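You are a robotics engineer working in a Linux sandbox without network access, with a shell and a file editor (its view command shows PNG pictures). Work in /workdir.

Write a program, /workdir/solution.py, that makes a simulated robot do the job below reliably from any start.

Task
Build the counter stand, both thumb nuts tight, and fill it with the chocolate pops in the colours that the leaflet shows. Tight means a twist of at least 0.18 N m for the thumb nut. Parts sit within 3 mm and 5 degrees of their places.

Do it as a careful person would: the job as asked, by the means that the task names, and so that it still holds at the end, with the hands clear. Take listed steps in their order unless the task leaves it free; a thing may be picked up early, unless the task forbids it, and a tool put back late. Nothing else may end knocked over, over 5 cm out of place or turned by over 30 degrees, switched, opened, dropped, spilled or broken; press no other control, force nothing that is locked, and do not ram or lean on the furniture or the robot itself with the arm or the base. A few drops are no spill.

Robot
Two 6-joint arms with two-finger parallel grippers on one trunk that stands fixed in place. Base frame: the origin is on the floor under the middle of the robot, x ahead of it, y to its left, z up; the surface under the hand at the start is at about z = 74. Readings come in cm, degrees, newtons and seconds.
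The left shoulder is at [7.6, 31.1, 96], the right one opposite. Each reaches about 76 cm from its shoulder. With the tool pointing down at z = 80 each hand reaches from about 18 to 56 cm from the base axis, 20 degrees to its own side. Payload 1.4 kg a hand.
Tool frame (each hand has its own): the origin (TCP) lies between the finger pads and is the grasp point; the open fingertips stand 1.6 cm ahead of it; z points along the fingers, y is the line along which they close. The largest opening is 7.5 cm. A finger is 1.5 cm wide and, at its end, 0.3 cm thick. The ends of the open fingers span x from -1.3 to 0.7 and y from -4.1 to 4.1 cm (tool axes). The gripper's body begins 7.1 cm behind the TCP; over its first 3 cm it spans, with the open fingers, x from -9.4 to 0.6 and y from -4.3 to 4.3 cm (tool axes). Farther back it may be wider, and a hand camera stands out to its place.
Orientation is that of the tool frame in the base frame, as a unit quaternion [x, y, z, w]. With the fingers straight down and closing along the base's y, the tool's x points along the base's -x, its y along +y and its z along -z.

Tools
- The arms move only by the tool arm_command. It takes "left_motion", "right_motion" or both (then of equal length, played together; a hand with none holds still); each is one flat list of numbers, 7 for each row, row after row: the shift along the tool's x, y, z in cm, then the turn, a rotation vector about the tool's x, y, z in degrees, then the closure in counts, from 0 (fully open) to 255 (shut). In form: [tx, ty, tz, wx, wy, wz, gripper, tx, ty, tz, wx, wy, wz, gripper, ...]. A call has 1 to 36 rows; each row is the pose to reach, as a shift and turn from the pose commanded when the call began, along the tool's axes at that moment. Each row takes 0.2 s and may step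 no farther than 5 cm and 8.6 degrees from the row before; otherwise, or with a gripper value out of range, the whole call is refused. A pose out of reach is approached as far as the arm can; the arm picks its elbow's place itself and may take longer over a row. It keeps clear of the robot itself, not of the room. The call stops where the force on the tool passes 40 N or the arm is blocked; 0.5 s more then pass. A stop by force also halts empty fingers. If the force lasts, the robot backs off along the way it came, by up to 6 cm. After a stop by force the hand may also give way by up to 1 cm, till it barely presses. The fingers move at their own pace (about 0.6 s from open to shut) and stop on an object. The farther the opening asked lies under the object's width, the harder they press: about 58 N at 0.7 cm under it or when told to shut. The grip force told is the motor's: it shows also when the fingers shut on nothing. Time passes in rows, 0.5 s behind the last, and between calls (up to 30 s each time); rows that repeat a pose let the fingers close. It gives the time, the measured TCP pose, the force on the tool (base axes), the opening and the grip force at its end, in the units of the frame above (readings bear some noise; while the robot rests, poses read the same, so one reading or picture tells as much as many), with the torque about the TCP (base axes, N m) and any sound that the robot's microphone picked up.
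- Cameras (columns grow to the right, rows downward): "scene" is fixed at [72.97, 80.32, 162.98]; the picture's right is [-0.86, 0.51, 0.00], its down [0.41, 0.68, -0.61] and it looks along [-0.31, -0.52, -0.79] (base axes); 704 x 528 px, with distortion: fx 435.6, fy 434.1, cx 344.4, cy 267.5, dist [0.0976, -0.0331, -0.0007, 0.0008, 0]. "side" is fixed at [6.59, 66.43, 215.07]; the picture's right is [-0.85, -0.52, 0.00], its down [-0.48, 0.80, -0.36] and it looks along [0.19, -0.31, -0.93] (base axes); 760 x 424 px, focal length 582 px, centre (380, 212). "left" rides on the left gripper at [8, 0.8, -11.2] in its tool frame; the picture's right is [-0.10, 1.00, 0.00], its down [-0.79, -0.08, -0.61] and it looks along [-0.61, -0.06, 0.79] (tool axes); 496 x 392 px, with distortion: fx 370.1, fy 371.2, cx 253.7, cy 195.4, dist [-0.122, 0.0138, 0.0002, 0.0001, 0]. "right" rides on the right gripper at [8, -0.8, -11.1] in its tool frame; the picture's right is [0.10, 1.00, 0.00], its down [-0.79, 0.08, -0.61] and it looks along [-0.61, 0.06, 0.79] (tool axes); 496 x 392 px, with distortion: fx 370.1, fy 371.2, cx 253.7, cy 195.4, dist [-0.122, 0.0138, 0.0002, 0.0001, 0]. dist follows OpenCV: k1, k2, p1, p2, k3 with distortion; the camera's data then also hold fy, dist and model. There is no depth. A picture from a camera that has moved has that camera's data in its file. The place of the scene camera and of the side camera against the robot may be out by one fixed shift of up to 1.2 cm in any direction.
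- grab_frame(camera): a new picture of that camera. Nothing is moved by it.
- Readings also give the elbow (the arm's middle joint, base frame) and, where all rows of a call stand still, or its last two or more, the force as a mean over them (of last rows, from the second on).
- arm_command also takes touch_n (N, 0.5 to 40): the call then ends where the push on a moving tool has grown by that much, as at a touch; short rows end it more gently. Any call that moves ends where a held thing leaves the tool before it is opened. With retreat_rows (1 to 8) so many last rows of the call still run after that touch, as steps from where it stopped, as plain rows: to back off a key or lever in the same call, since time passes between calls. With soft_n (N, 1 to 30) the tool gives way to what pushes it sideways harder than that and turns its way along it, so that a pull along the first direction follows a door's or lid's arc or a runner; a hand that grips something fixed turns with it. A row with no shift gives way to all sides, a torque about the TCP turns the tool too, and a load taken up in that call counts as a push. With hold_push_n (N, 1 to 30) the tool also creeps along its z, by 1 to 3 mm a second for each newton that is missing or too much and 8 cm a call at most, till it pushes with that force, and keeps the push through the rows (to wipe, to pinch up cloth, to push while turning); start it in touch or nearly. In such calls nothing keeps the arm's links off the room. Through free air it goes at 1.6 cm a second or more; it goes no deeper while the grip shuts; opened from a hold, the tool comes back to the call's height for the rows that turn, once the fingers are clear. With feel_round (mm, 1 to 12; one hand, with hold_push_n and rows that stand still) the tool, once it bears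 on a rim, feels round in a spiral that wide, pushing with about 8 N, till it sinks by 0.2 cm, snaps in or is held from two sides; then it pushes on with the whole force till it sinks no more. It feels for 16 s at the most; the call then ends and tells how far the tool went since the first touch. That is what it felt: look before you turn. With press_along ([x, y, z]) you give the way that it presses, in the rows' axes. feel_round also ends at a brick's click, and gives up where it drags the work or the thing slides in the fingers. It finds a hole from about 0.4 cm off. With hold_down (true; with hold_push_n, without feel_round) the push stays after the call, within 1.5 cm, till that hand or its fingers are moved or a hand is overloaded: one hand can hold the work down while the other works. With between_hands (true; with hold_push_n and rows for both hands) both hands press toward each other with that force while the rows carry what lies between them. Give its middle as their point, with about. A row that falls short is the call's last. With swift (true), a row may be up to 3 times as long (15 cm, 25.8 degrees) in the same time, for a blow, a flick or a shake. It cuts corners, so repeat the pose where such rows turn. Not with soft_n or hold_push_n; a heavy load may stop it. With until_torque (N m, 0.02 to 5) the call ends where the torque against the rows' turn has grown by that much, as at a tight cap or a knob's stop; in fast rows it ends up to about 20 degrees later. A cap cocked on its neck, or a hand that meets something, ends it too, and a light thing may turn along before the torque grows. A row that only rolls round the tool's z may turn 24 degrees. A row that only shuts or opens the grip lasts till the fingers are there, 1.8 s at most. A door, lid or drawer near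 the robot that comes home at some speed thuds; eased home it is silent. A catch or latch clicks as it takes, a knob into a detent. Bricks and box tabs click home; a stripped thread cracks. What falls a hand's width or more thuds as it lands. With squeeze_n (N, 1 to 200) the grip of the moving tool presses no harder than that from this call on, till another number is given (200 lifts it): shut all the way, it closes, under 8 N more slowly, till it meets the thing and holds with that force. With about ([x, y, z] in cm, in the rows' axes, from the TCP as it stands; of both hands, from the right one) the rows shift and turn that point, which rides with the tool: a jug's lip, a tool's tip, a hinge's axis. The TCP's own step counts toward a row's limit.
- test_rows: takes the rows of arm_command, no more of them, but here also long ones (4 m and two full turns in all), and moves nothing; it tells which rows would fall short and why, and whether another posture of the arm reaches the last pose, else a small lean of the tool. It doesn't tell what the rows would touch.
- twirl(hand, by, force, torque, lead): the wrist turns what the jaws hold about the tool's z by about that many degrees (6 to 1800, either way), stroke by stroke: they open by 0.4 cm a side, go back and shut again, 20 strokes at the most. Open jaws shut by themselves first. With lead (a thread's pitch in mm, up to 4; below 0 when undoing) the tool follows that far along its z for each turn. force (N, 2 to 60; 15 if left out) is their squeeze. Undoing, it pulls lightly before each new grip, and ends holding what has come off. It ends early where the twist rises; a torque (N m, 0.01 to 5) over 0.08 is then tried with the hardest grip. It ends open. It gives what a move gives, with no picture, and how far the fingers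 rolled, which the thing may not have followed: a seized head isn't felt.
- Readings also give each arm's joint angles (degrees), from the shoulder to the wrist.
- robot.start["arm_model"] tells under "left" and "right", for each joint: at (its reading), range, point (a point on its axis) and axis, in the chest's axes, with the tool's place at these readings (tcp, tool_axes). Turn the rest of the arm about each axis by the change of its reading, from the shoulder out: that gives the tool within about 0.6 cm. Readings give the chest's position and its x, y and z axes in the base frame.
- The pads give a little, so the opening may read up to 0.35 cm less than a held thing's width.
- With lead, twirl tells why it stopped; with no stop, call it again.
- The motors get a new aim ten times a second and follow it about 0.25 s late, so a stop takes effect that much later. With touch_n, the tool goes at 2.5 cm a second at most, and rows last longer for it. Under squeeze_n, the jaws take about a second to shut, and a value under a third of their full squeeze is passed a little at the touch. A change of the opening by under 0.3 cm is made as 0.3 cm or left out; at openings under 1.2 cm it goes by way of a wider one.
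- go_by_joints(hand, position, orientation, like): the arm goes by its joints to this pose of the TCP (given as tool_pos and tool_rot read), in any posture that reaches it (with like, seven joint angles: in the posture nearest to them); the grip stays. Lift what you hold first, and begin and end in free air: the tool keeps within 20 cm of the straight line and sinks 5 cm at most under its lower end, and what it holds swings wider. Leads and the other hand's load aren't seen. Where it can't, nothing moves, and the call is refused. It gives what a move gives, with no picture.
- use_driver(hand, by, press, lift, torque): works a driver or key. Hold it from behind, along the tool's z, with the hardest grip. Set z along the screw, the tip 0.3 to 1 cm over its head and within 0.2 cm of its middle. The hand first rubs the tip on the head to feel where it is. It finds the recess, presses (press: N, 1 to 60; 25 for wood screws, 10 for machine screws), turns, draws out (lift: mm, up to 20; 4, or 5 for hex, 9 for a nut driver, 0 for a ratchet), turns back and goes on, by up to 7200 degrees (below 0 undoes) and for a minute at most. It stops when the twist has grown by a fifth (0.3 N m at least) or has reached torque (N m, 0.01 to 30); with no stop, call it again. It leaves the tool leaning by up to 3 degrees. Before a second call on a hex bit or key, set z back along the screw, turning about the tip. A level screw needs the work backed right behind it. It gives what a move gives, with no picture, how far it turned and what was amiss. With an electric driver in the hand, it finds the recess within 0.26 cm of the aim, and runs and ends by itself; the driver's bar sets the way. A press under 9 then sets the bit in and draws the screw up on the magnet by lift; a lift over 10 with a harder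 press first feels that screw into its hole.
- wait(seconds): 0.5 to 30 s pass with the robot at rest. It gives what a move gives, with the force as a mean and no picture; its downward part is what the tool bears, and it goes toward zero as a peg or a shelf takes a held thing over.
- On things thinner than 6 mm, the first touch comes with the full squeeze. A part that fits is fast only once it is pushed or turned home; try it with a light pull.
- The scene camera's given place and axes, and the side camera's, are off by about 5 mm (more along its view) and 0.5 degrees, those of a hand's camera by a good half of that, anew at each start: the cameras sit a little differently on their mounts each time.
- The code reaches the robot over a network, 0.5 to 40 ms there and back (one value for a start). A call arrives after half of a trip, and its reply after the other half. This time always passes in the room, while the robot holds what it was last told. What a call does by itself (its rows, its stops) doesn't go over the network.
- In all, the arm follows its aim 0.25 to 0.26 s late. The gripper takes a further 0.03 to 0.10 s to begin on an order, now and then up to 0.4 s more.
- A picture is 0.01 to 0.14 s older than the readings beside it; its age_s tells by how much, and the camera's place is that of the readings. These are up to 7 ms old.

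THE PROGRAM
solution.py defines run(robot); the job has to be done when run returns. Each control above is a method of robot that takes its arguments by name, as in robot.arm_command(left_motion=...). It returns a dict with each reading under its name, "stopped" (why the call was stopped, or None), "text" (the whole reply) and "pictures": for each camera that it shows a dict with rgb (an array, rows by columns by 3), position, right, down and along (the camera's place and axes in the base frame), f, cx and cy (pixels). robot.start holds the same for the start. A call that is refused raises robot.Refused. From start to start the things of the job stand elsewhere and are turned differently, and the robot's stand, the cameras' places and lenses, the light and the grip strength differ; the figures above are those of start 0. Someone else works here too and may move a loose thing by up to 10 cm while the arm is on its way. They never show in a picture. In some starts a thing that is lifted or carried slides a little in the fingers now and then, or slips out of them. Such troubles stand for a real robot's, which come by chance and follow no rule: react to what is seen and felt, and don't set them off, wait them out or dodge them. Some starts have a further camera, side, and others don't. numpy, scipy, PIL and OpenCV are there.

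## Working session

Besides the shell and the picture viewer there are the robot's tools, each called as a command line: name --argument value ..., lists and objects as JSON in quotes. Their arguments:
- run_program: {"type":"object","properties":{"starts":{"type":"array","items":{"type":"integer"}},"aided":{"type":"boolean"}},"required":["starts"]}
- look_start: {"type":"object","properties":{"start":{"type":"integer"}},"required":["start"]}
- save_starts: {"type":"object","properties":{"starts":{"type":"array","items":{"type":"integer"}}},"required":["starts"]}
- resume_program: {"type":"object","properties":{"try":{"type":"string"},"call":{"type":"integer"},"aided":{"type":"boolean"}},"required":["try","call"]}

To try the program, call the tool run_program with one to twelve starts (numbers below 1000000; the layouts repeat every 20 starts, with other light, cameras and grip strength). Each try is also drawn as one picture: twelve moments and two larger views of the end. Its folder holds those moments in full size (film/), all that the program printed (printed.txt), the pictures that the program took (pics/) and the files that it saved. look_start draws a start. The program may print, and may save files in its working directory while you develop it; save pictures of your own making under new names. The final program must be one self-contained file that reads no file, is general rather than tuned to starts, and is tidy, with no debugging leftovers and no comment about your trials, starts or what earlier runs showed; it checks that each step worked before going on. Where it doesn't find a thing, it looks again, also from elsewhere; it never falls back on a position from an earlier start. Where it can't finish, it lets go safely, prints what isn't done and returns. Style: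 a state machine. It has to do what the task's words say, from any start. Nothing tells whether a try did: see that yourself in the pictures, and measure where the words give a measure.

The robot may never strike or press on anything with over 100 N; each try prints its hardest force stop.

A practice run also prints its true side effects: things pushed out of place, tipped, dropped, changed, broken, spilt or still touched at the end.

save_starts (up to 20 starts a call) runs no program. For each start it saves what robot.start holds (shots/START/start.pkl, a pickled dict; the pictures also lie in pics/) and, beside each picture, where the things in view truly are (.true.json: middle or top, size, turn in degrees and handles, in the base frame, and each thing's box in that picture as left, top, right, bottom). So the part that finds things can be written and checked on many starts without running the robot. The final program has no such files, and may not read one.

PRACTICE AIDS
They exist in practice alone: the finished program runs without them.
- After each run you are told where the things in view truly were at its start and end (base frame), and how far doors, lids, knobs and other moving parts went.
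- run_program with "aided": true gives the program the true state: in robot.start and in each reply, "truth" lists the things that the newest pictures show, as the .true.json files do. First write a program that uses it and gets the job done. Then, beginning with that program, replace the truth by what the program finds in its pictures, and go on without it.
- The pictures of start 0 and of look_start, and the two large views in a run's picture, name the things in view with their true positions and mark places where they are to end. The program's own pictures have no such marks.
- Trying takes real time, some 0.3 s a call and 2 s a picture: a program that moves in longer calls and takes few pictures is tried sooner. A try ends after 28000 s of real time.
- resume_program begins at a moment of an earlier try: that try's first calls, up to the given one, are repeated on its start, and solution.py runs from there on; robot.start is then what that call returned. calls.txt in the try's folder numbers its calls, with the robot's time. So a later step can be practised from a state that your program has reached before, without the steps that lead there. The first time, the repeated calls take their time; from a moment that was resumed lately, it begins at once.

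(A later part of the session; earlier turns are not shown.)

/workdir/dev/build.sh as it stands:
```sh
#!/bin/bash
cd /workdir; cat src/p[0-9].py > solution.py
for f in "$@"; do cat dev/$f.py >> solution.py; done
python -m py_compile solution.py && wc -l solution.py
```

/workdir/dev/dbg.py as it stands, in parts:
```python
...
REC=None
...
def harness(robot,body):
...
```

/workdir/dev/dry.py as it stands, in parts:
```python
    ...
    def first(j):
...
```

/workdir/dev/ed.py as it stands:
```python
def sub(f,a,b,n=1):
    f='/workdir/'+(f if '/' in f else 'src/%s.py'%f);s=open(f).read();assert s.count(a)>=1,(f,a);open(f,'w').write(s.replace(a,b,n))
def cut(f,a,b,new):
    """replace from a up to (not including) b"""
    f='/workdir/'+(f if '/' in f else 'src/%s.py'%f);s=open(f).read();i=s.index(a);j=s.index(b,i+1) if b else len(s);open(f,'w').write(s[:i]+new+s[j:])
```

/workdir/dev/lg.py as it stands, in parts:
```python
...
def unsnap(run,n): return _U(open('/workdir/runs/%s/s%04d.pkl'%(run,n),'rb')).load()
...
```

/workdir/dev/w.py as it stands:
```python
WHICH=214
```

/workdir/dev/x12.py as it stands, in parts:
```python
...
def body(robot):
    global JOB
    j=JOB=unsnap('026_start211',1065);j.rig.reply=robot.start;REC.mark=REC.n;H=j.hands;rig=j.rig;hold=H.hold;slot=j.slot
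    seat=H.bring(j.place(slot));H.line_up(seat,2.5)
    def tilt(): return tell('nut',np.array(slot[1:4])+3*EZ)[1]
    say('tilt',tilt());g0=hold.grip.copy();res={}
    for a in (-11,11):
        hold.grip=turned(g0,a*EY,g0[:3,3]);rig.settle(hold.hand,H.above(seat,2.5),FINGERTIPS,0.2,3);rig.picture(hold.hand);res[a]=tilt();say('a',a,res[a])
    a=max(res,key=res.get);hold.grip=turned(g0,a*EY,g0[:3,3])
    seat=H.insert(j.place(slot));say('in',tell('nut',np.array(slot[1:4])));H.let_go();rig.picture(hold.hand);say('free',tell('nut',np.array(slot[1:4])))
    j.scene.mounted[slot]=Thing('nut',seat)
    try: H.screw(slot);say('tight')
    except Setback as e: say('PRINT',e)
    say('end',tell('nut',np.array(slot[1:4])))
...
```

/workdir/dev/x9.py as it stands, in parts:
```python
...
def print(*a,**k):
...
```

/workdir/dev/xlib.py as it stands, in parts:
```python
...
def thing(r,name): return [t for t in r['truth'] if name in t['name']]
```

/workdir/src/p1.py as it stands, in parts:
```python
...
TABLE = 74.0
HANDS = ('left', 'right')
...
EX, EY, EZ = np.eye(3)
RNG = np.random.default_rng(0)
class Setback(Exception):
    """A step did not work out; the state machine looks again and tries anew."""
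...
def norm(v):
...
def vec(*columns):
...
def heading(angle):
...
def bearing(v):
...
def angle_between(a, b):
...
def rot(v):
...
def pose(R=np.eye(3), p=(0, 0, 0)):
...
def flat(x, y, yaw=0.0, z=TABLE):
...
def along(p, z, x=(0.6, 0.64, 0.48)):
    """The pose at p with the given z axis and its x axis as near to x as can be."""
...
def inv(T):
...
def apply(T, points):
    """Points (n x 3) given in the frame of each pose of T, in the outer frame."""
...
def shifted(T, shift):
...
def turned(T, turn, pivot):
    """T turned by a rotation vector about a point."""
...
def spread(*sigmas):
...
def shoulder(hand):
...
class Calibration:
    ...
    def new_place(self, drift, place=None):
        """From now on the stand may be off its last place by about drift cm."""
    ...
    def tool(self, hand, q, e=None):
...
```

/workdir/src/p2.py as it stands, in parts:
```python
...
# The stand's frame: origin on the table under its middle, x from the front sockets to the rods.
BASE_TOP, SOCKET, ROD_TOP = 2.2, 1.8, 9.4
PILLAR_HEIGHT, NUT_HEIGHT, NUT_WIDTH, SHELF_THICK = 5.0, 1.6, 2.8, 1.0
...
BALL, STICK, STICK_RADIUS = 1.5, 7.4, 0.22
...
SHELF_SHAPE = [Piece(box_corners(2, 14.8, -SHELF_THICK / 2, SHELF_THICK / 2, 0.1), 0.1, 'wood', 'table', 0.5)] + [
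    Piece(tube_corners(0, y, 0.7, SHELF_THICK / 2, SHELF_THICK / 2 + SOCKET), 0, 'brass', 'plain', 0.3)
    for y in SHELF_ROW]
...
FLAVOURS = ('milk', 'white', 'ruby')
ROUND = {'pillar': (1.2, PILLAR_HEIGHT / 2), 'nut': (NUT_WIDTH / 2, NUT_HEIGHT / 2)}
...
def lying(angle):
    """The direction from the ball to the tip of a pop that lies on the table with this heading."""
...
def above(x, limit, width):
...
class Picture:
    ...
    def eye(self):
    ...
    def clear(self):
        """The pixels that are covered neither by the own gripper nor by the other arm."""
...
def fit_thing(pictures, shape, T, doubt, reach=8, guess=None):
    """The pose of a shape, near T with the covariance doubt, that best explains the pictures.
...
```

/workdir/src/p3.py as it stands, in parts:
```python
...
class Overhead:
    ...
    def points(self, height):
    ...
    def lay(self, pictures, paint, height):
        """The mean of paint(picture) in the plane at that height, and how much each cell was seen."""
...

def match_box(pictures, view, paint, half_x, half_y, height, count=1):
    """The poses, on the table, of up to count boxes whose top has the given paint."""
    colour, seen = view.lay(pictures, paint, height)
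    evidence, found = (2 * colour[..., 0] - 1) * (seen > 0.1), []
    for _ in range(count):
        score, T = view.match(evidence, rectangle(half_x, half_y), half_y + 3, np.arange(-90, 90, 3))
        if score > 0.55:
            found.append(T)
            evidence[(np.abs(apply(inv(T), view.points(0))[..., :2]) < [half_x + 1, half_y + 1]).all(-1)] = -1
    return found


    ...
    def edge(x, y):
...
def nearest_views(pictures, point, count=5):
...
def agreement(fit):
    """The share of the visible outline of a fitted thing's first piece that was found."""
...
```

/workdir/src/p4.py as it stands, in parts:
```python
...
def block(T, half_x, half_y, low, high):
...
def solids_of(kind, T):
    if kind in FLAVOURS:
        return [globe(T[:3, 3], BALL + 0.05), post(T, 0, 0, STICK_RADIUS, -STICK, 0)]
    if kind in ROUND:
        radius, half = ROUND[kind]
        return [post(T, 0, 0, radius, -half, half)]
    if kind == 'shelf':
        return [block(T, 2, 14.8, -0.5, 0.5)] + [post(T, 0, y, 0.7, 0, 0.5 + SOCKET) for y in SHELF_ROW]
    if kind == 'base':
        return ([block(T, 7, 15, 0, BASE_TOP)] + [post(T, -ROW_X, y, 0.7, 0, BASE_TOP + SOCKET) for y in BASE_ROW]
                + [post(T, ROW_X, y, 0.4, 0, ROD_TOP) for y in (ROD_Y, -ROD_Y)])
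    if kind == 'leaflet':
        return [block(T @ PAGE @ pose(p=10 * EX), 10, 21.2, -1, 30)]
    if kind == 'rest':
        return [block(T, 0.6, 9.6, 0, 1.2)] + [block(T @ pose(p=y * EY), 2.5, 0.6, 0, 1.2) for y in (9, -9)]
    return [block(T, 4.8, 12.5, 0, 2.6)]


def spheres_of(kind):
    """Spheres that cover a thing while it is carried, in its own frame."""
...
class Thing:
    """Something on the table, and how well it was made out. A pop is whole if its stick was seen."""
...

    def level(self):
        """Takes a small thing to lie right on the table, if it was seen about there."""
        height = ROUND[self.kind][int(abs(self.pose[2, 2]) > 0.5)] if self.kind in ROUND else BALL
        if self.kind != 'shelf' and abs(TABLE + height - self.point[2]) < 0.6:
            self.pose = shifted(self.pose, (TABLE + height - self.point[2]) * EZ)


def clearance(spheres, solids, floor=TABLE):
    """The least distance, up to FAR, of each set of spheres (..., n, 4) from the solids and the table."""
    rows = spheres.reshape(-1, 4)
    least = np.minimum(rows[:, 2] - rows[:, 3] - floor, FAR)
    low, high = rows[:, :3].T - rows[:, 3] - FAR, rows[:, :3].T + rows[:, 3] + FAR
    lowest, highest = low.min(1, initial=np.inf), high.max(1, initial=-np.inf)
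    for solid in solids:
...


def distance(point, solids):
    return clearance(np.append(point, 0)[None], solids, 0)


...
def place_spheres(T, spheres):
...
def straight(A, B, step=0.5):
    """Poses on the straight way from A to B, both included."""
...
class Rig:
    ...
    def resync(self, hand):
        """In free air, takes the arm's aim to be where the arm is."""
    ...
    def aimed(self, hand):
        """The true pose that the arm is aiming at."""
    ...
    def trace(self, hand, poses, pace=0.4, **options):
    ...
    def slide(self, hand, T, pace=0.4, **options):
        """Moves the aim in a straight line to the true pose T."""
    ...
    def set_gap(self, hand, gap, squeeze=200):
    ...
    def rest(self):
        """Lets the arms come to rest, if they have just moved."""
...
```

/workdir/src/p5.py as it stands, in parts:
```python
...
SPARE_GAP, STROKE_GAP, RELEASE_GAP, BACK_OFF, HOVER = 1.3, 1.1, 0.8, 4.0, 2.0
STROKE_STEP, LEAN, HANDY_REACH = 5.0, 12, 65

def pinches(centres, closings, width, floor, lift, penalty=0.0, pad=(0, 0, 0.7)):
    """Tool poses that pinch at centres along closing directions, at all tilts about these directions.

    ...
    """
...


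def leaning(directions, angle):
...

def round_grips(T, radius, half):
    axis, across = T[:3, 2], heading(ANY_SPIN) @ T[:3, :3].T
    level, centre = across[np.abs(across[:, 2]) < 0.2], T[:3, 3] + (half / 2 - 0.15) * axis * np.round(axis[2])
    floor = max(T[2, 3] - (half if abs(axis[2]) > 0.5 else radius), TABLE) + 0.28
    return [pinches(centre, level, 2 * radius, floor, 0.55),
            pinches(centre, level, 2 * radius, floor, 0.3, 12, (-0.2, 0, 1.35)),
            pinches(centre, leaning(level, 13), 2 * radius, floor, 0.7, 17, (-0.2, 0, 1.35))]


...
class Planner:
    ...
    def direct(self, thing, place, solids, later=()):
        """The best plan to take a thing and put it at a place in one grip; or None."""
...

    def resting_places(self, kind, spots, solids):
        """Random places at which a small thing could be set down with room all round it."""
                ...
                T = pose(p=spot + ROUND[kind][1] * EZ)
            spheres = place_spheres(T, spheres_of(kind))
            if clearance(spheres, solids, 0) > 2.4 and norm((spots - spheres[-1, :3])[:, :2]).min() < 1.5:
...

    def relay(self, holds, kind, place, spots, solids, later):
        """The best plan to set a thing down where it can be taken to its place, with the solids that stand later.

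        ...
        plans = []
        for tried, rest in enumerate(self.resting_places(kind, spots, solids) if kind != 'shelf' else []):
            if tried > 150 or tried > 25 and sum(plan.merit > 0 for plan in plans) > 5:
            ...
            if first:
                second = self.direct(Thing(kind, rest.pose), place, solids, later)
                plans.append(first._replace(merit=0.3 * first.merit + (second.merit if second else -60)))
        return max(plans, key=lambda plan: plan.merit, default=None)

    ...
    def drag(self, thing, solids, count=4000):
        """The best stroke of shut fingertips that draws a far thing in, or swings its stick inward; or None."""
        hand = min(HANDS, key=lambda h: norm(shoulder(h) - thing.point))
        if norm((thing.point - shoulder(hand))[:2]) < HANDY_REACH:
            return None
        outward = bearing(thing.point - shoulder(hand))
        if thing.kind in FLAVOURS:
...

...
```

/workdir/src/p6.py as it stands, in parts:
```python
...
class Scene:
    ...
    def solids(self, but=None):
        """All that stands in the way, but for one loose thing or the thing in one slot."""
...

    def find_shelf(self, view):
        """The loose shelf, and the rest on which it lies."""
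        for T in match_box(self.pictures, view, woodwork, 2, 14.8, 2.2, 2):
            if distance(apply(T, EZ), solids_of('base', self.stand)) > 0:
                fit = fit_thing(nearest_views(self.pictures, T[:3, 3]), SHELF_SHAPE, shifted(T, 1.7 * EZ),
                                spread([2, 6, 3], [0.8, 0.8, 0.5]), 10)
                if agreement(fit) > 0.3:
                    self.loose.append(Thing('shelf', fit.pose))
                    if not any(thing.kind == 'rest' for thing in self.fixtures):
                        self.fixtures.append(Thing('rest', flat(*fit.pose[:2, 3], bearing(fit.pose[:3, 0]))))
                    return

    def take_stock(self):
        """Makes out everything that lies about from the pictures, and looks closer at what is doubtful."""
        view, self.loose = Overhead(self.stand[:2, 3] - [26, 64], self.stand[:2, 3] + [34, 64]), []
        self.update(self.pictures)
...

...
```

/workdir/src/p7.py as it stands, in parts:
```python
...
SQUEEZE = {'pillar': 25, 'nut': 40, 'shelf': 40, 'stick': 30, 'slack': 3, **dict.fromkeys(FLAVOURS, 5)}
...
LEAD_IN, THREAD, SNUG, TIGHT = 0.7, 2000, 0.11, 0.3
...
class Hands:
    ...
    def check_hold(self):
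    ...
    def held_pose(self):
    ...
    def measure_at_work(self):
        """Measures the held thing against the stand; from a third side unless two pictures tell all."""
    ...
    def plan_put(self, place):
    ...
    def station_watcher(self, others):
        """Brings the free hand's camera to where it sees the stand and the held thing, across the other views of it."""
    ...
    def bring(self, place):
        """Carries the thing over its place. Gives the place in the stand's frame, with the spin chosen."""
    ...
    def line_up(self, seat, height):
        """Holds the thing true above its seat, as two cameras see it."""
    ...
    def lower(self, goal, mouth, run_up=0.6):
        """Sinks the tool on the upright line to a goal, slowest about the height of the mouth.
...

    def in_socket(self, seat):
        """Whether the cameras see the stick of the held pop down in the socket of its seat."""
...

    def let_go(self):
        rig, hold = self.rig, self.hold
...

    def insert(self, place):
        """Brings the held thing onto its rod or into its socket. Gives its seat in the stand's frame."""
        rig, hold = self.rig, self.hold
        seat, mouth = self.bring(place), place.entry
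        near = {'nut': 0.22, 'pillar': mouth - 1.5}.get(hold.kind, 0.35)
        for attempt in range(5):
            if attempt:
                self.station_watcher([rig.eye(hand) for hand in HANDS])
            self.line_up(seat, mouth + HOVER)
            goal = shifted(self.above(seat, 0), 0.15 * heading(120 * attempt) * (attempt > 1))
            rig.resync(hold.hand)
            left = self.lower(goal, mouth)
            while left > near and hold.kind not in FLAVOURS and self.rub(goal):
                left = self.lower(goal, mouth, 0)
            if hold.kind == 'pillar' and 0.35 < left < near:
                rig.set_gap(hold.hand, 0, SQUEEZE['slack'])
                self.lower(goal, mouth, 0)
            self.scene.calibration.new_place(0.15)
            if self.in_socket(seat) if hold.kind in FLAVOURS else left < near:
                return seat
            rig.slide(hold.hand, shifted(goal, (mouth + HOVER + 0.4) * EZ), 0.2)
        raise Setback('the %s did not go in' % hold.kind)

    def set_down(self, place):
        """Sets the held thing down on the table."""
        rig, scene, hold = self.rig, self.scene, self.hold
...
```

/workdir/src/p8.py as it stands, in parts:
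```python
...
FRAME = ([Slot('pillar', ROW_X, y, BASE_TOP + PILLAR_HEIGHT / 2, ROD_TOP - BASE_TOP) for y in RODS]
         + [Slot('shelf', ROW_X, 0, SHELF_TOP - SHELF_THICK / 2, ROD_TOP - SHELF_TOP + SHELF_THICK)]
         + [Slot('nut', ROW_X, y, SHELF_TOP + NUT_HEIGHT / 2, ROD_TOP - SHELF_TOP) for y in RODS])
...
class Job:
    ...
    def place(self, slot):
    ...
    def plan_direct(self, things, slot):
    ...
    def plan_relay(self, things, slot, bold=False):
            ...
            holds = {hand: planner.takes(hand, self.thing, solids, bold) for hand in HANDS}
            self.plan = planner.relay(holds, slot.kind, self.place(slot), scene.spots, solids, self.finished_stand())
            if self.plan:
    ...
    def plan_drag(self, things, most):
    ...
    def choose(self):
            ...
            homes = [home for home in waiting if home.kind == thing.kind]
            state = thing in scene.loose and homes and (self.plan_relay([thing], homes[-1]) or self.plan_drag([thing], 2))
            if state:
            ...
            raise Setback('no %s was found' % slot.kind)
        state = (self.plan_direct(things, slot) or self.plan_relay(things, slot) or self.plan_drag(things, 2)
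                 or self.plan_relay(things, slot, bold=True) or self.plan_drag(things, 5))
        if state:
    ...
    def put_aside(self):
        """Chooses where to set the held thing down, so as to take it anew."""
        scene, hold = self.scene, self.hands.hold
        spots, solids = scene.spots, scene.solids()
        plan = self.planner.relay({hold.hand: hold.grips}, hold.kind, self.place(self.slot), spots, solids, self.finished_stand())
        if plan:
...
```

```bash
cd /workdir; cp -r src src_026; grep -n "^def along" -A8 src/p1.py; cat > dev/tmp.py <<'EOF'
from ed import *
# ---- nut insertion
cut('p7',"    def in_socket(self, seat):","    def let_go(self):",'''    def peck(self, goal):
        """Taps the held thing, in a spiral, on the rod that holds it up. Tells whether it sank."""
        rig, hand = self.rig, self.hold.hand
        centre, top = rig.aimed(hand), rig.tool(hand)[2, 3]
        for count in range(1, 17):
            offset = 0.068 * np.sqrt(count) * heading(137.5 * count)
            up, down = shifted(centre, offset + 1.8 * EZ), shifted(centre, offset)
            rig.trace(hand, np.concatenate([straight(rig.aimed(hand), up), straight(up, down)]), 0.15)
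            self.check_hold()
            if rig.tool(hand)[2, 3] < top - 0.2:
                return True
            centre = shifted(centre, 0.5 * (self.miss(goal)[3:] + offset) * [1, 1, 0])
        return False

    def in_socket(self, seat):
        """Whether the cameras see the stick of the held pop down in the socket of its seat."""
        self.measure_at_work()
        point = (SOCKET - STICK) * EZ
        miss = apply(self.held_pose(), point) - apply(self.scene.stand @ seat, point)
        return norm(miss[:2]) < 0.45 and miss[2] < 0.7

    def on_thread(self, seat):
        """Whether a fresh look shows the held nut on its rod's thread. One that slid past that is upside down."""
        rig, hold = self.rig, self.hold
        self.station_watcher([rig.eye(hand) for hand in HANDS])
        self.measure_at_work()
        height = (self.held_pose() - self.scene.stand @ seat)[2, 3]
        if height < -0.6 * LEAD_IN:
            hold.grip, hold.origin = (T @ pose(rot(180 * EX)) for T in (hold.grip, hold.origin))
            raise Setback('the nut is upside down')
        return height < 0.27

''')
cut('p7',"    def insert(self, place):","    def set_down(self, place):",'''    def insert(self, place):
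        """Brings the held thing onto its rod or into its socket. Gives its seat in the stand's frame."""
        rig, hold = self.rig, self.hold
        seat, past = self.bring(place), LEAD_IN * (hold.kind == 'nut')
        mouth, seek = place.entry + past, self.peck if past else self.rub
        near = {'nut': past + 0.22, 'pillar': mouth - 1.5}.get(hold.kind, 0.35)
        for attempt in range(5):
            if attempt:
                self.station_watcher([rig.eye(hand) for hand in HANDS])
            self.line_up(seat, place.entry + HOVER)
            goal = shifted(self.above(seat, -past), 0.15 * heading(120 * attempt) * (attempt > 1))
            rig.resync(hold.hand)
            left = self.lower(goal, mouth)
            while left > near and hold.kind not in FLAVOURS and seek(goal):
                left = self.lower(goal, mouth, 0)
            if hold.kind == 'pillar' and 0.35 < left < near:
                rig.set_gap(hold.hand, 0, SQUEEZE['slack'])
                self.lower(goal, mouth, 0)
            self.scene.calibration.new_place(0.15)
            if self.in_socket(seat) if hold.kind in FLAVOURS else left < near and (not past or self.on_thread(seat)):
                return seat
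            rig.slide(hold.hand, shifted(goal, (mouth + HOVER + 0.4) * EZ), 0.2)
        raise Setback('the %s did not go in' % hold.kind)

''')
# ---- level
cut('p4',"    def level(self):","def clearance(",'''    def level(self):
        """Takes a small thing to lie right on the table, if it was seen about there."""
        standing = abs(self.pose[2, 2]) > 0.5
        height = ROUND[self.kind][int(standing)] if self.kind in ROUND else BALL
        if self.kind != 'shelf' and abs(TABLE + height - self.point[2]) < 0.6:
            axis = self.pose[:3, 2] * (1 if self.kind in FLAVOURS else EZ if standing else 1 - EZ)
            self.pose = along(vec(*self.point[:2], TABLE + height), axis, self.pose[:3, 0])


''')
# ---- resting places
cut('p5',"    def resting_places(self","            spheres = place_spheres(T, spheres_of(kind))",'''    def resting_places(self, thing, spots, solids):
        """Random places at which a small thing could be set down with room all round it.

        A nut that is upside down is righted by way of its edge.
        """
        kind, quarters = thing.kind, round(angle_between(thing.pose[:3, 2], EZ) / 90) * (thing.kind == 'nut')
        for spot in RNG.permutation(spots):
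            if kind in FLAVOURS:
                T = along(spot + BALL * EZ, -lying(RNG.uniform(-1, 1) * RNG.choice([75, 75, 180])))
            else:
                tilt = 90 * RNG.integers(quarters + 1)
                T = pose(rot(tilt * heading(RNG.uniform(0, 360))), spot + ROUND[kind][int(tilt != 90)] * EZ)
''')
sub('p5',"def relay(self, holds, kind, place,","def relay(self, holds, thing, place,")
sub('p5',"enumerate(self.resting_places(kind, spots, solids) if kind != 'shelf' else []):","enumerate(self.resting_places(thing, spots, solids) if thing.kind != 'shelf' else []):")
sub('p5',"""self.direct(Thing(kind, rest.pose), place, solids, later)
                plans.append(first._replace(merit=0.3 * first.merit + (second.merit if second else -60)))""","""self.direct(Thing(thing.kind, rest.pose), place, solids, later)
                plans.append(first._replace(merit=0.3 * first.merit + (second.merit if second else 10 * rest.pose[2, 2] - 70)))""")
sub('p8',"planner.relay(holds, slot.kind,","planner.relay(holds, self.thing,")
sub('p8',"""        spots, solids = scene.spots, scene.solids()
        plan = self.planner.relay({hold.hand: hold.grips}, hold.kind,""","""        spots, solids, thing = scene.spots, scene.solids(), Thing(hold.kind, hold.origin)
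        plan = self.planner.relay({hold.hand: hold.grips}, thing,""")
# ---- far round things
sub('p5',"""def round_grips(T, radius, half):
""","""def round_grips(T, radius, half):
    \"\"\"Grips with the pads, and with the very tips; far off, those would only push the thing farther.\"\"\"
""")
sub('p5',"""    return [pinches(centre, level, 2 * radius, floor, 0.55),
            pinches(centre, level, 2 * radius, floor, 0.3, 12, (-0.2, 0, 1.35)),
            pinches(centre, leaning(level, 13), 2 * radius, floor, 0.7, 17, (-0.2, 0, 1.35))]""","""    penalty = 12 if handy(centre) else 36
    return [pinches(centre, level, 2 * radius, floor, 0.55),
            pinches(centre, level, 2 * radius, floor, 0.3, penalty, (-0.2, 0, 1.35)),
            pinches(centre, leaning(level, 13), 2 * radius, floor, 0.7, penalty + 5, (-0.2, 0, 1.35))]""")
sub('p5',"def pinches(","""def handy(point):
    return min(norm((point - shoulder(hand))[:2]) for hand in HANDS) < HANDY_REACH


def pinches(""")
sub('p5',"""        hand = min(HANDS, key=lambda h: norm(shoulder(h) - thing.point))
        if norm((thing.point - shoulder(hand))[:2]) < HANDY_REACH:
            return None
""","""        if handy(thing.point):
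            return None
        hand = min(HANDS, key=lambda h: norm(shoulder(h) - thing.point))
""")
sub('p8',"self.plan_drag([thing], 2))","self.plan_drag([thing], 2 if thing.kind in FLAVOURS else 4))")
sub('p8',"self.plan_drag(things, 2)\n","self.plan_drag(things, 2 if slot.kind in FLAVOURS else 7)\n")
sub('p8',"self.plan_drag(things, 5))","self.plan_drag(things, 10))")
# ---- shelf
cut('p3',"def match_box(","    for _ in range(count):",'''def match_box(pictures, view, paint, half_x, half_y, height, count, known=()):
    """The poses, on the table, of up to count boxes whose top has the given paint; known solids are left aside."""
    colour, seen = view.lay(pictures, paint, height)
    apart = clearance(view.points(0.5)[..., None, [0, 1, 2, 2]] * [1, 1, 1, 0], known, 0) > 0.5
    evidence, found = (2 * colour[..., 0] - 1) * (seen > 0.1) * apart, []
''')
cut('p6',"    def find_shelf(self, view):","    def take_stock(self):",'''    def find_shelf(self, view):
        """The loose shelf, on its rest or on the table, and the rest."""
        base, fits = solids_of('base', self.stand), []
        for top in (REST_TOP + SHELF_THICK, SHELF_THICK):
            for T in match_box(self.pictures, view, woodwork, 2, 14.8, top, 2, base):
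                if distance(apply(T, EZ), base) > 0:
                    fits.append(fit_thing(nearest_views(self.pictures, T[:3, 3]), SHELF_SHAPE, shifted(T, (top - SHELF_THICK / 2) * EZ),
                                          spread([2, 6, 3], [0.8, 0.8, 0.5]), 10))
        fit = max(fits, key=agreement, default=None)
        if fit and agreement(fit) > 0.3:
            self.loose.append(Thing('shelf', fit.pose))
            if fit.pose[2, 3] > TABLE + REST_TOP and not any(thing.kind == 'rest' for thing in self.fixtures):
                self.fixtures.append(Thing('rest', flat(*fit.pose[:2, 3], bearing(fit.pose[:3, 0]))))

''')
sub('p2',"BASE_TOP, SOCKET, ROD_TOP = 2.2, 1.8, 9.4","BASE_TOP, SOCKET, ROD_TOP, REST_TOP = 2.2, 1.8, 9.4, 1.2")
sub('p4',"[block(T, 0.6, 9.6, 0, 1.2)] + [block(T @ pose(p=y * EY), 2.5, 0.6, 0, 1.2) for y in (9, -9)]","[block(T, 0.6, 9.6, 0, REST_TOP)] + [block(T @ pose(p=y * EY), 2.5, 0.6, 0, REST_TOP) for y in (9, -9)]")
EOF
cd dev; python tmp.py; cat lib.py | head -20; sed -n 228,312p ../src/p3.py; grep -n "def vec" -A4 ../src/p1.py
```

```text
81:def along(p, z, x=(0.6, 0.64, 0.48)):
82-    """The pose at p with the given z axis and its x axis as near to x as can be."""
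83-    z = unit(z)
84-    y = unit(np.cross(z, x))
85-    return pose(np.stack(np.broadcast_arrays(np.cross(y, z), y, z), -1), p)
86-
87-
88-def inv(T):
89-    R = np.swapaxes(T[..., :3, :3], -1, -2)
import glob,os,sys,pickle
os.environ['OMP_NUM_THREADS']=os.environ['OPENBLAS_NUM_THREADS']='1'
for _f in sorted(glob.glob('/workdir/src/p[0-9].py')): exec(compile(open(_f).read(),_f,'exec'))
from mont import mont
import truth
np.set_printoptions(precision=2,suppress=True,linewidth=200)
cv2.setNumThreads(1)
def bgr(p,Z=1,g=.8):
    im=cv2.cvtColor(np.clip((p.rgb/255.)**g*255,0,255).astype(np.uint8),cv2.COLOR_RGB2BGR)
    return cv2.resize(im,None,fx=Z,fy=Z,interpolation=cv2.INTER_CUBIC)
def dots(im,uv,col,Z=1,r=1):
    for u in np.reshape(uv,(-1,2)): cv2.circle(im,tuple(int(v) for v in ((u+.5)*Z-.5)*16),r*12,col,-1,cv2.LINE_AA,4)
def draw(im,p,shape,T,Z=1,col=(0,0,255)):
    for piece in shape:
        P,N=outline(piece,T,p.eye);s=p.sees(P);dots(im,p.project(P[s]),col,Z);dots(im,p.project(P[~s]),(255,0,255),Z)
def rd(r,h): return pose(Rotation.from_quat(r[h+'_tool_rot']).as_matrix(),r[h+'_tool_pos'])
LOOKALIKES = ('pillar', 'milk')


def blobs(pictures, view):
    """Round patches in the colours of the small kinds, as kind and point, the best borne out first."""
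    found = []
    for height in SMALL['milk'][1]:
        kinds = [kind for kind in SMALL if height in SMALL[kind][1]]
        colours, seen = view.lay(pictures, lambda p: np.dstack([p.colour(SHAPES[k][0].colour) for k in kinds]), height)
        for kind, colour in zip(kinds, np.moveaxis(colours, -1, 0)):
            disc = view.stencil(lambda x, y: np.hypot(x, y) < SMALL[kind][0] - 0.2, 4)
            ring = view.stencil(lambda x, y: np.abs(np.hypot(x, y) - SMALL[kind][0] - 1.2) < 0.5, 4)
            score = cv2.filter2D(np.ascontiguousarray(colour), -1, disc / disc.sum() - ring / ring.sum())
            peaks = (score > 0.22) & (score == ndimage.maximum_filter(score, int(2.4 / view.step) | 1))
            ranks = score[peaks] * np.minimum(seen[peaks], 4) ** 0.5 * (1 if height == BALL else 0.7)
            found += [(rank, kind, point) for rank, point in zip(ranks, view.points(height)[peaks])]
    return [blob[1:] for blob in sorted(found, key=lambda blob: -blob[0])]


def floor_under(point, solids):
    """The height of whatever lies under a point."""
    heights = np.arange(TABLE, point[2], 0.1)
    return heights[clearance(vec(*point[:2], heights, 0)[:, None], solids, 0) < 0].max(initial=TABLE)


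def first_guesses(kind, point, floor):
    """Poses that a small thing about a point may have, with their doubt and a handicap."""
    if kind in FLAVOURS:
        return [(pose(p=point), spread([0.01] * 3, [0.8, 0.8, 0.25 if point[2] < TABLE + 2 else 0.7]), 0)]
    radius, half = ROUND[kind]
    return [(flat(*point[:2], 0, floor + half), spread([0.3, 0.3, 0.01], [0.8, 0.8, 0.25]), 0)] + [
        (along([*point[:2], floor + radius], heading(yaw)), spread([1, 1, 15], [0.8, 0.8, 0.25]), 0.12)
        for yaw in range(105, 270, 30)]


def identify(pictures, kinds, point, floor):
    """The thing of one of the kinds that best suits the pictures about a point."""
    options = [(handicap, kind, T, doubt) for kind in kinds for T, doubt, handicap in first_guesses(kind, point, floor)]
    best = Thing(None, None, -1)
    for handicap, kind, T, doubt in sorted(options, key=lambda option: option[0]):
        if not handicap or best.merit < 0.5:
            fit = fit_thing(pictures, SHAPES[kind][:1], T, doubt, 12)
            best = max(best, Thing(kind, fit.pose, likeness(pictures, kind, fit) - handicap), key=lambda thing: thing.merit)
    return best


def before_page(eye, point, leaflet):
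    """Whether a point, seen from the eye, has the leaflet's drawings behind it."""
    a, b = apply(inv(leaflet @ PAGE), [eye, point])
    _, y, z = a + (b - a) * a[0] / (a[0] - b[0])
    return a[0] < b[0] and abs(y) < 20.5 and 1 < z < 30


def spot(pictures, view, solids, leaflet):
    """The small things that the pictures show, apart from the solids and from what is drawn on the leaflet."""
    things, bodies = [], []
    for kind, point in blobs(pictures, view):
        if distance(point, solids + bodies) < 0.5:
            continue
        showing = [p for p in nearest_views(pictures, point, 8) if in_sight(p.eye[None], point[None], solids, 0).all()
                   and in_sight(np.array([p.eye, 2 * point - p.eye]), point[None], bodies, 0.3).all()][:5]
        telling = [p for p in showing if not before_page(p.eye, point, leaflet)]
        ball = Piece(np.zeros((1, 3)), 1.2, SHAPES[kind][0].colour, None, 0.3)
        if not telling or np.mean([filling(p, ball, pose(p=point)) for p in telling]) < 0.3:
            continue
        floor = floor_under(point, solids)
        thing = identify(showing, LOOKALIKES if kind in LOOKALIKES else [kind], point, floor)
        if thing.merit > 0.3 and distance(thing.point, solids + bodies) > 0.6:
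            if thing.kind in FLAVOURS:
                thing.pose, thing.whole = fit_pop(nearest_views(pictures, thing.point) or showing, thing.kind, thing.point)
            if thing.kind in LOOKALIKES and not thing.whole:
                pillar = identify(showing, ['pillar'], point, floor)
                thing = pillar if pillar.merit > max(0.7 * thing.merit, 0.3) else thing
            if distance(thing.point, bodies) > 0:
                things.append(thing)
                bodies += thing.solids[:1]
    return things


def bare_spots(pictures, view):
    """Points of the table that lie bare, and well back from its edges and from where the view ends."""
    table, seen = view.lay(pictures, lambda p: p.colour('table'), 0)
    room = ndimage.distance_transform_edt(np.pad((table[..., 0] > 0.45) & (seen > 0.1), 1))[1:-1, 1:-1] * view.step
    spots = view.points(0)[::3, ::3][room[::3, ::3] > 2.5]
    edges = ConvexHull(spots[:, :2]).equations
41:def vec(*columns):
42-    return np.stack(np.broadcast_arrays(*columns), -1).astype(float)
43-
44-
45-def grid(*axes):
```

```bash
cd /workdir/dev; cat > tmp.py <<'EOF'
from ed import *
sub('p4','''def distance(point, solids):
    return clearance(np.append(point, 0)[None], solids, 0)''','''def distance(points, solids):
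    return clearance(np.insert(points, 3, 0, -1)[..., None, :], solids, 0)''')
sub('p3',"""    apart = clearance(view.points(0.5)[..., None, [0, 1, 2, 2]] * [1, 1, 1, 0], known, 0) > 0.5
    evidence, found = (2 * colour[..., 0] - 1) * (seen > 0.1) * apart, []""","""    evidence, found = (2 * colour[..., 0] - 1) * (seen > 0.1) * (distance(view.points(0.5), known) > 0.5), []""")
sub('p3',"clearance(vec(*point[:2], heights, 0)[:, None], solids, 0) < 0]","distance(vec(*point[:2], heights), solids) < 0]")
sub('p6',"""                    fits.append(fit_thing(nearest_views(self.pictures, T[:3, 3]), SHELF_SHAPE, shifted(T, (top - SHELF_THICK / 2) * EZ),
                                          spread([2, 6, 3], [0.8, 0.8, 0.5]), 10))""","""                    fits.append(fit_thing(nearest_views(self.pictures, T[:3, 3]), SHELF_SHAPE,
                                          shifted(T, (top - SHELF_THICK / 2) * EZ), spread([2, 6, 3], [0.8, 0.8, 0.5]), 10))""")
EOF
python tmp.py; python lint.py 130; cat > tmp.py <<'EOF'
from lg import *
import time
j=unsnap('026_start211',1065);P=j.planner;sc=j.scene;hold=j.hands.hold;slot=j.slot
flip=pose(rot(180*EX))
hold.grip,hold.origin=hold.grip@flip,pose(rot(180*EX),hold.origin[:3,3])
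def tl(T): return '%.0f'%angle_between(T[:3,2],-EZ)
for rep in range(2):
    t=time.time();print('put',j.hands.plan_put(j.place(slot)))
    j.put_aside();th=Thing('nut',j.resting.pose);print('rest',th.point,'axis %.2f'%th.pose[2,2],time.time()-t)
    for k in range(5):
        th.level();sc.loose.append(th);t=time.time()
        if j.plan_direct([th],slot): print(' direct',j.plan.merit,tl(th.pose@inv(j.plan.grip)),tl(j.plan.target@inv(j.plan.grip)));sc.loose.remove(th);break
        j.plan_relay([th],slot);sc.loose.remove(th);p=j.plan
        print(' relay',p.hand,p.merit,tl(th.pose@inv(p.grip)),tl(p.target@inv(p.grip)),p.target[:3,3],'axis %.2f'%p.target[2,2],time.time()-t);th=Thing('nut',p.target)
EOF
python tmp.py
```

```text
2577 lines; over 130 : 2 max 155
put None
rest [47.23 53.12 75.85] axis -0.99 0.416942834854126
 relay left 37.26337198244282 56 32 [32.83 55.52 75.4 ] axis -0.00 40.03718447685242
 direct 31.445396944636983 52 38
put None
rest [44.83 57.92 75.85] axis -0.99 0.4663875102996826
 relay left 35.093327059463334 56 27 [47.23 51.92 75.4 ] axis 0.00 28.282878398895264
 direct 25.144631236097894 21 69
```

```bash
cd /workdir; grep -E "STATE|PRINT|STOCK" runs/026_start201/dbg.txt | cut -c1-110 | head -24; cat dev/seq.py | head -40; ls dev
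```

```text
[50 85s] STATE survey None
[92 153s] STOCK [('shelf', [35.0, 11.6, 75.7], 1.0), ('ruby', [39.1, -13.1, 75.4], 0.83), ('nut', [45.9, -9.2,
[92 153s] STATE pick ('pillar', 4.2, 12.5)
[103 171s] STATE put ('pillar', 4.2, 12.5)
[135 204s] STATE pick ('pillar', 4.2, -12.5)
[145 218s] STATE put ('pillar', 4.2, -12.5)
[181 258s] STATE pick ('shelf', 4.2, 0.0)
[191 273s] STATE put ('shelf', 4.2, 0.0)
[195 283s] PRINT put: stopped in row 8 (left hand): the held thing left the tool
[195 283s] STATE recover ('shelf', 4.2, 0.0)
[201 293s] STATE survey ('shelf', 4.2, 0.0)
[265 394s] STOCK [('ruby', [31.7, -28.0, 76.0], 0.8), ('ruby', [61.0, -2.2, 75.6], 0.78), ('milk', [31.3, 46.9
[265 394s] PRINT choose: no shelf was found
[265 394s] STATE recover ('shelf', 4.2, 0.0)
[268 416s] STATE survey ('shelf', 4.2, 0.0)
[322 498s] STOCK [('ruby', [31.7, -27.7, 75.9], 0.81), ('ruby', [61.0, -2.2, 75.6], 0.82), ('ruby', [38.9, -12
[322 498s] PRINT choose: no shelf was found
[322 498s] STATE recover ('shelf', 4.2, 0.0)
[326 525s] STATE survey ('shelf', 4.2, 0.0)
[377 588s] STOCK [('ruby', [31.7, -27.9, 75.6], 0.8), ('milk', [31.5, 46.7, 75.6], 0.56), ('white', [61.8, 11.
[377 588s] PRINT choose: no shelf was found
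[377 588s] STATE recover ('shelf', 4.2, 0.0)
[380 604s] STATE survey ('shelf', 4.2, 0.0)
[434 690s] STOCK [('ruby', [31.8, -28.0, 75.4], 0.84), ('white', [32.7, 33.0, 75.4], 0.75), ('nut', [41.7, 55.
from lg import *
import time
for run in sorted(glob.glob('/workdir/runs/02[45]_start*'))[int(sys.argv[1])::2]:
    run=os.path.basename(run);L=log(run);s=snaps(run);j=unsnap(run,s[1]);j.rig.reply=[r for r in L[:s[1]+1] if 'left_tool_pos' in r[2]][-1][2];sc=j.scene
    sp=sc.spots;S=sc.stand[:3,3];sp=sp[(abs(sp[:,1]-S[1])<61.5)&(sp[:,0]>S[0]-23.5)];e=ConvexHull(sp[:,:2]).equations;sc.spots=sp[(sp[:,:2]@e[:,:2].T+e[:,2]).max(1)<-3.5]
    del L;out=[];t0=time.time();j.planner.tried=[];j.awkward=getattr(j,'awkward',None) or getattr(j,'endangered',[])
    for _ in range(40):
        try: st=j.choose().__name__
        except Setback as e: out.append('!%s!'%e);j.setbacks[j.slot]+=4;continue
        t=j.thing
        if st=='check': break
        if st=='screw': j.done.add(j.slot)
        elif st=='drag':
            k=j.plan;j.drags[t.kind]+=1;t.pose=along(t.point,-lying(bearing(apply(k.first,1.6*EZ)+k.shift-t.point))) if t.kind in FLAVOURS else shifted(t.pose,.7*k.shift);out.append('D')
        else:
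            sc.loose.remove(t)
            if j.resting: sc.loose.append(Thing(t.kind,j.plan.target));out.append('R%.0f'%j.plan.merit)
            else:
                sc.mounted[j.slot]=Thing(t.kind,inv(sc.stand)@j.plan.target);out.append('%s%.0f'%(t.kind[0],j.plan.merit))
                if t.kind!='nut': j.done.add(j.slot)
    print(run[-3:],len(j.done),' '.join(out),'| had',open('/workdir/runs/%s/dbg.txt'%run).read().count(' relay '),'%.0fs'%(time.time()-t0),flush=True)
a1.py
a2.py
a3.py
a4.py
a5.py
a6.py
a7.py
a8.py
a9.py
build.sh
c1.py
c2.py
c3.py
c4.py
cal.pkl
cam0.py
col.py
cs.py
dbg.py
dry.py
e1.py
e2.py
ed.py
err1.py
err2.py
ev.py
fake.py
fit0.py
geo1.py
geo2.py
grip1.py
grip2.py
kin.py
l1.py
l2.py
l3.py
l4.py
l5.py
l6.py
l7.py
l8.py
lg.py
lib.py
lint.py
m1.py
m10.py
m2.py
m3.py
m4.py
m5.py
m6.py
m7.py
m8.py
m9.py
mem.py
mkw.py
mont.py
pl.py
plat.py
replay.py
rp.py
seq.py
sh.py
show.py
smoke.py
solution_.py
sv.py
t1.py
t2.py
t3.py
t4.py
t5.py
t6.py
tmp.py
tmp2.py
top.py
truth.py
w.py
worlds.pkl
x1.py
x10.py
x11.py
x12.py
x13.py
x2.py
x3.py
x4.py
x5.py
x6.py
x7.py
x8.py
x9.py
xlib.py
zo.py
zoom.py
```

```bash
cd /workdir; grep -E "\] a |tilt [0-9.]+$" runs/027_start211/dbg.txt | head -4; cat > dev/x12.py <<'EOF'
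MAXSET=12;MAXT=9000
def body(robot):
    global JOB
    j=JOB=unsnap('026_start211',1065);j.rig.reply=robot.start;REC.mark=REC.n;j.setbacks.clear()
    g=j.hands.hold.grip;j.hands.hold.grip=turned(g,ANGLE*EY,g[:3,3])
    j.slots=[s for s in j.slots if s in FRAME]
    j.run(j.put)
def run(robot): harness(robot,body)
EOF
sed -i "s/^wrap(Hands,'rub'.*/&\nwrap(Hands,'peck',lambda r,m,H,g:say('PECK',r,*_true(H)))\nwrap(Hands,'on_thread',lambda r,m,H,s:say('THREAD',bool(r),(H.held_pose()-H.scene.stand@s)[:3,3]))/" dev/dbg.py; grep -n "PECK\|THREAD" dev/dbg.py
```

```text
[1071 1900s] tilt 168
[1072 1900s] a -11 168
[1076 1905s] a 11 158
```

```bash
cd /workdir; echo "ANGLE=-11" > dev/w.py; dev/build.sh dbg w x12
```

```text
2673 solution.py
```

resume_program --try "026_start211" --call 1065 --aided true

```text
start 211: the program ran to its end; ended at 2456 s after 331 calls; force stops 0; side effects: none; picture: runs/029_start211/film.png
truly, at the start (base frame, cm): stand base middle [37.8, 32.0, 78.7], turned 90.0 degrees; stand shelf middle [25.6, 36.5, 76.6], turned -89.0 degrees; wooden pillar middle [54.4, 49.3, 76.5], turned 22.0 degrees; wooden pillar middle [53.3, -8.0, 76.5], turned 9.0 degrees; milk chocolate pop middle [68.9, 56.9, 74.9], turned -149.0 degrees; white chocolate pop middle [20.9, 13.5, 74.7], turned 92.0 degrees; ruby chocolate pop middle [52.1, 22.0, 74.9], turned 69.0 degrees; milk chocolate pop middle [54.8, 37.3, 74.9], turned -54.0 degrees; white chocolate pop middle [57.5, 72.5, 74.9], turned -173.0 degrees; ruby chocolate pop middle [40.8, -4.5, 74.9], turned -88.0 degrees; milk chocolate pop middle [23.8, 58.7, 74.9], turned 50.0 degrees; white chocolate pop middle [46.5, 78.0, 74.9], turned -135.0 degrees; ruby chocolate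 pop middle [53.5, 8.5, 74.9], turned -107.0 degrees; thumb nut middle [66.1, 67.6, 74.8], turned 139.0 degrees; thumb nut middle [24.2, -9.9, 74.8], turned -50.0 degrees; shelf rest middle [25.6, 36.5, 74.6], turned -89.0 degrees
truly, at the end (base frame, cm): stand base middle [38.2, 31.8, 78.7], turned 91.0 degrees; stand shelf middle [34.1, 31.6, 82.6], turned -89.0 degrees; wooden pillar middle [34.2, 19.2, 78.7], turned 32.0 degrees; wooden pillar middle [33.8, 44.3, 78.7], turned 140.0 degrees; milk chocolate pop middle [68.9, 56.9, 74.9], turned -149.0 degrees; white chocolate pop middle [56.8, 54.1, 74.9], turned -113.0 degrees; ruby chocolate pop middle [52.1, 22.0, 74.9], turned 69.0 degrees; milk chocolate pop middle [54.8, 37.3, 74.9], turned -54.0 degrees; white chocolate pop middle [57.5, 72.5, 74.9], turned -173.0 degrees; ruby chocolate pop middle [40.8, -4.5, 74.9], turned -88.0 degrees; milk chocolate pop middle [23.8, 58.7, 74.9], turned 50.0 degrees; white chocolate pop middle [33.6, -14.9, 74.9], turned -158.0 degrees; ruby chocolate pop middle [53.5, 8.5, 74.9], turned -107.0 degrees; thumb nut middle [34.3, 19.2, 83.0], turned 21.0 degrees; thumb nut middle [33.7, 44.2, 83.0], turned 76.0 degrees; drying block middle [42.4, 3.5, 75.3], turned -93.0 degrees
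put: the nut does not sit in its place
choose: no nut was found
pick: the nut is not where it was
choose: no nut was found
choose: no nut was found
```

```bash
cd /workdir; grep -E "STATE|PRINT|PLAN|LOWER|PECK|THREAD|SEEN|MEAS|NUT|WIND|refit" runs/029_start211/dbg.txt | cut -c1-170 | head -60
```

```text
[1071 1900s]  refit nut [-7.72 -6.52  0.01  0.09  0.03 -0.06] 0.46
[1075 1903s]  refit nut [ 0.45 -0.   -0.04  0.03  0.11  0.05] 0.62
[1090 1918s]  refit nut [-0.36 -0.75 -0.06 -0.   -0.    0.16] 0.36
[1090 1918s]  refit nut [-0.4  -2.01 -0.    0.01  0.    0.16] 0.44
[1096 1924s]  refit nut [ 0.23  0.23 -0.2  -0.11  0.1  -0.68] 0.86
[1099 1928s]  refit nut [-0.12 -1.49 -0.89 -0.08  0.08 -0.71] 0.86
[1102 1933s]  refit nut [-0.01 -0.9  -0.56 -0.11  0.09 -0.72] 0.82
[1105 1937s]  refit nut [-0.28  0.83  0.26 -0.11  0.07 -0.72] 0.75
[1243 2185s]  refit nut [ 0.    0.01  0.12  0.23 -0.18  0.01] 0.00
[1246 2190s]  refit nut [ 0.    0.02  0.12 -0.3   2.12  0.17] 0.00
```

```bash
cd /workdir; head -c 600 runs/029_start211/dbg.txt; echo; wc -l runs/029_start211/dbg.txt; cut -c1-20 runs/029_start211/dbg.txt | awk '{print $3}' | sort | uniq -c; grep -n "STATE" dev/dbg.py | head; tail -25 dev/dbg.py | cut -c1-100
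```

```text
[1070 1900s]  cam right reach 9 437 461 [-0.11 -0.36 -0.08 -0.16 -0.17  0.07]
[1071 1900s]  cam left reach 9 183 192 [-0.07 -0.09  0.09  0.04  0.01 -0.07]
[1071 1900s]  refit nut [-7.72 -6.52  0.01  0.09  0.03 -0.06] 0.46
[1072 1902s]   slide left aim-now [ 0.62  0.03 -0.5   0.17  0.03 -0.  ] at [33.6  44.53 86.73] F [ 0.  0. -2.]
[1074 1903s]  cam right reach 8 441 466 [-0.16 -0.32 -0.03 -0.1  -0.08  0.06]
[1075 1903s]  cam left reach 8 95 102 [ 0.    0.01  0.02  0.04  0.11 -0.06]
[1075 1903s]  refit nut [ 0.45 -0.   -0.04  0.03  0.11  0.05] 0.62
[1076 1905s]   slide left aim-now [-0.34  0.59
138 runs/029_start211/dbg.txt
      1 ABORT
      1 END
    103 cam
      4 gap
     10 refit
     19 slide
    f=getattr(cls,name) if cls else globals()[name]
    def g(*a,**k):
        m=before and before(*a,**k);r=f(*a,**k);after and after(r,m,*a,**k);return r
    setattr(cls,name,g) if cls else globals().__setitem__(name,g)
wrap(None,'fit_camera',lambda r,C,p,shape,T,reach:say(' cam',p.hand,'reach %d'%reach,r[2].sum(),len(
def _refit(r,m,P,kind,T,*a):
    say(' refit',kind,twist_to(T,r[0]),float(r[1]))
    for p in P: overlay(p,[(SHAPES[kind],r[0],(0,0,255))]+([(BASE_SHAPE,p.camera@inv(p.on_stand),(25
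wrap(None,'refit',_refit)
def _slide(r,m,g,h,T,*a,**k): say('  slide',h,'aim-now',twist_to(g.tool(h),g.aimed(h)),'at',g.tool(h
wrap(Rig,'slide',_slide)
wrap(Rig,'set_gap',lambda r,m,g,h,*a,**k:say('  gap',h,a,r,g.reply[h+'_gripper_force']))
CASES=[]
def _numbered(r,m,g,h): r.n=len(REC.log)-1
wrap(Rig,'picture',_numbered)
def _case(r,m,P,kind,T,doubt,reach):
    f=sys._getframe(1);names=[]
    while f and len(names)<12: names.append(f.f_code.co_name);f=f.f_back
    names=[n for n in names if n!='g']
    CASES.append(dict(n=len(REC.log)-1,who=names[:3],kind=kind,T=T,doubt=doubt,reach=reach,result=r,
        pics=[dict(n=p.n,hand=p.hand,q=p.q,gap=p.gap,camera=p.camera,doubt=p.doubt,blockers=p.blocke
    if len(CASES)%10==0: pickle.dump(CASES,open('cases.pkl','wb'))
import sys
wrap(None,'refit',_case)
wrap(Job,'run',None,lambda j,s:globals().__setitem__('JOB',j))
```

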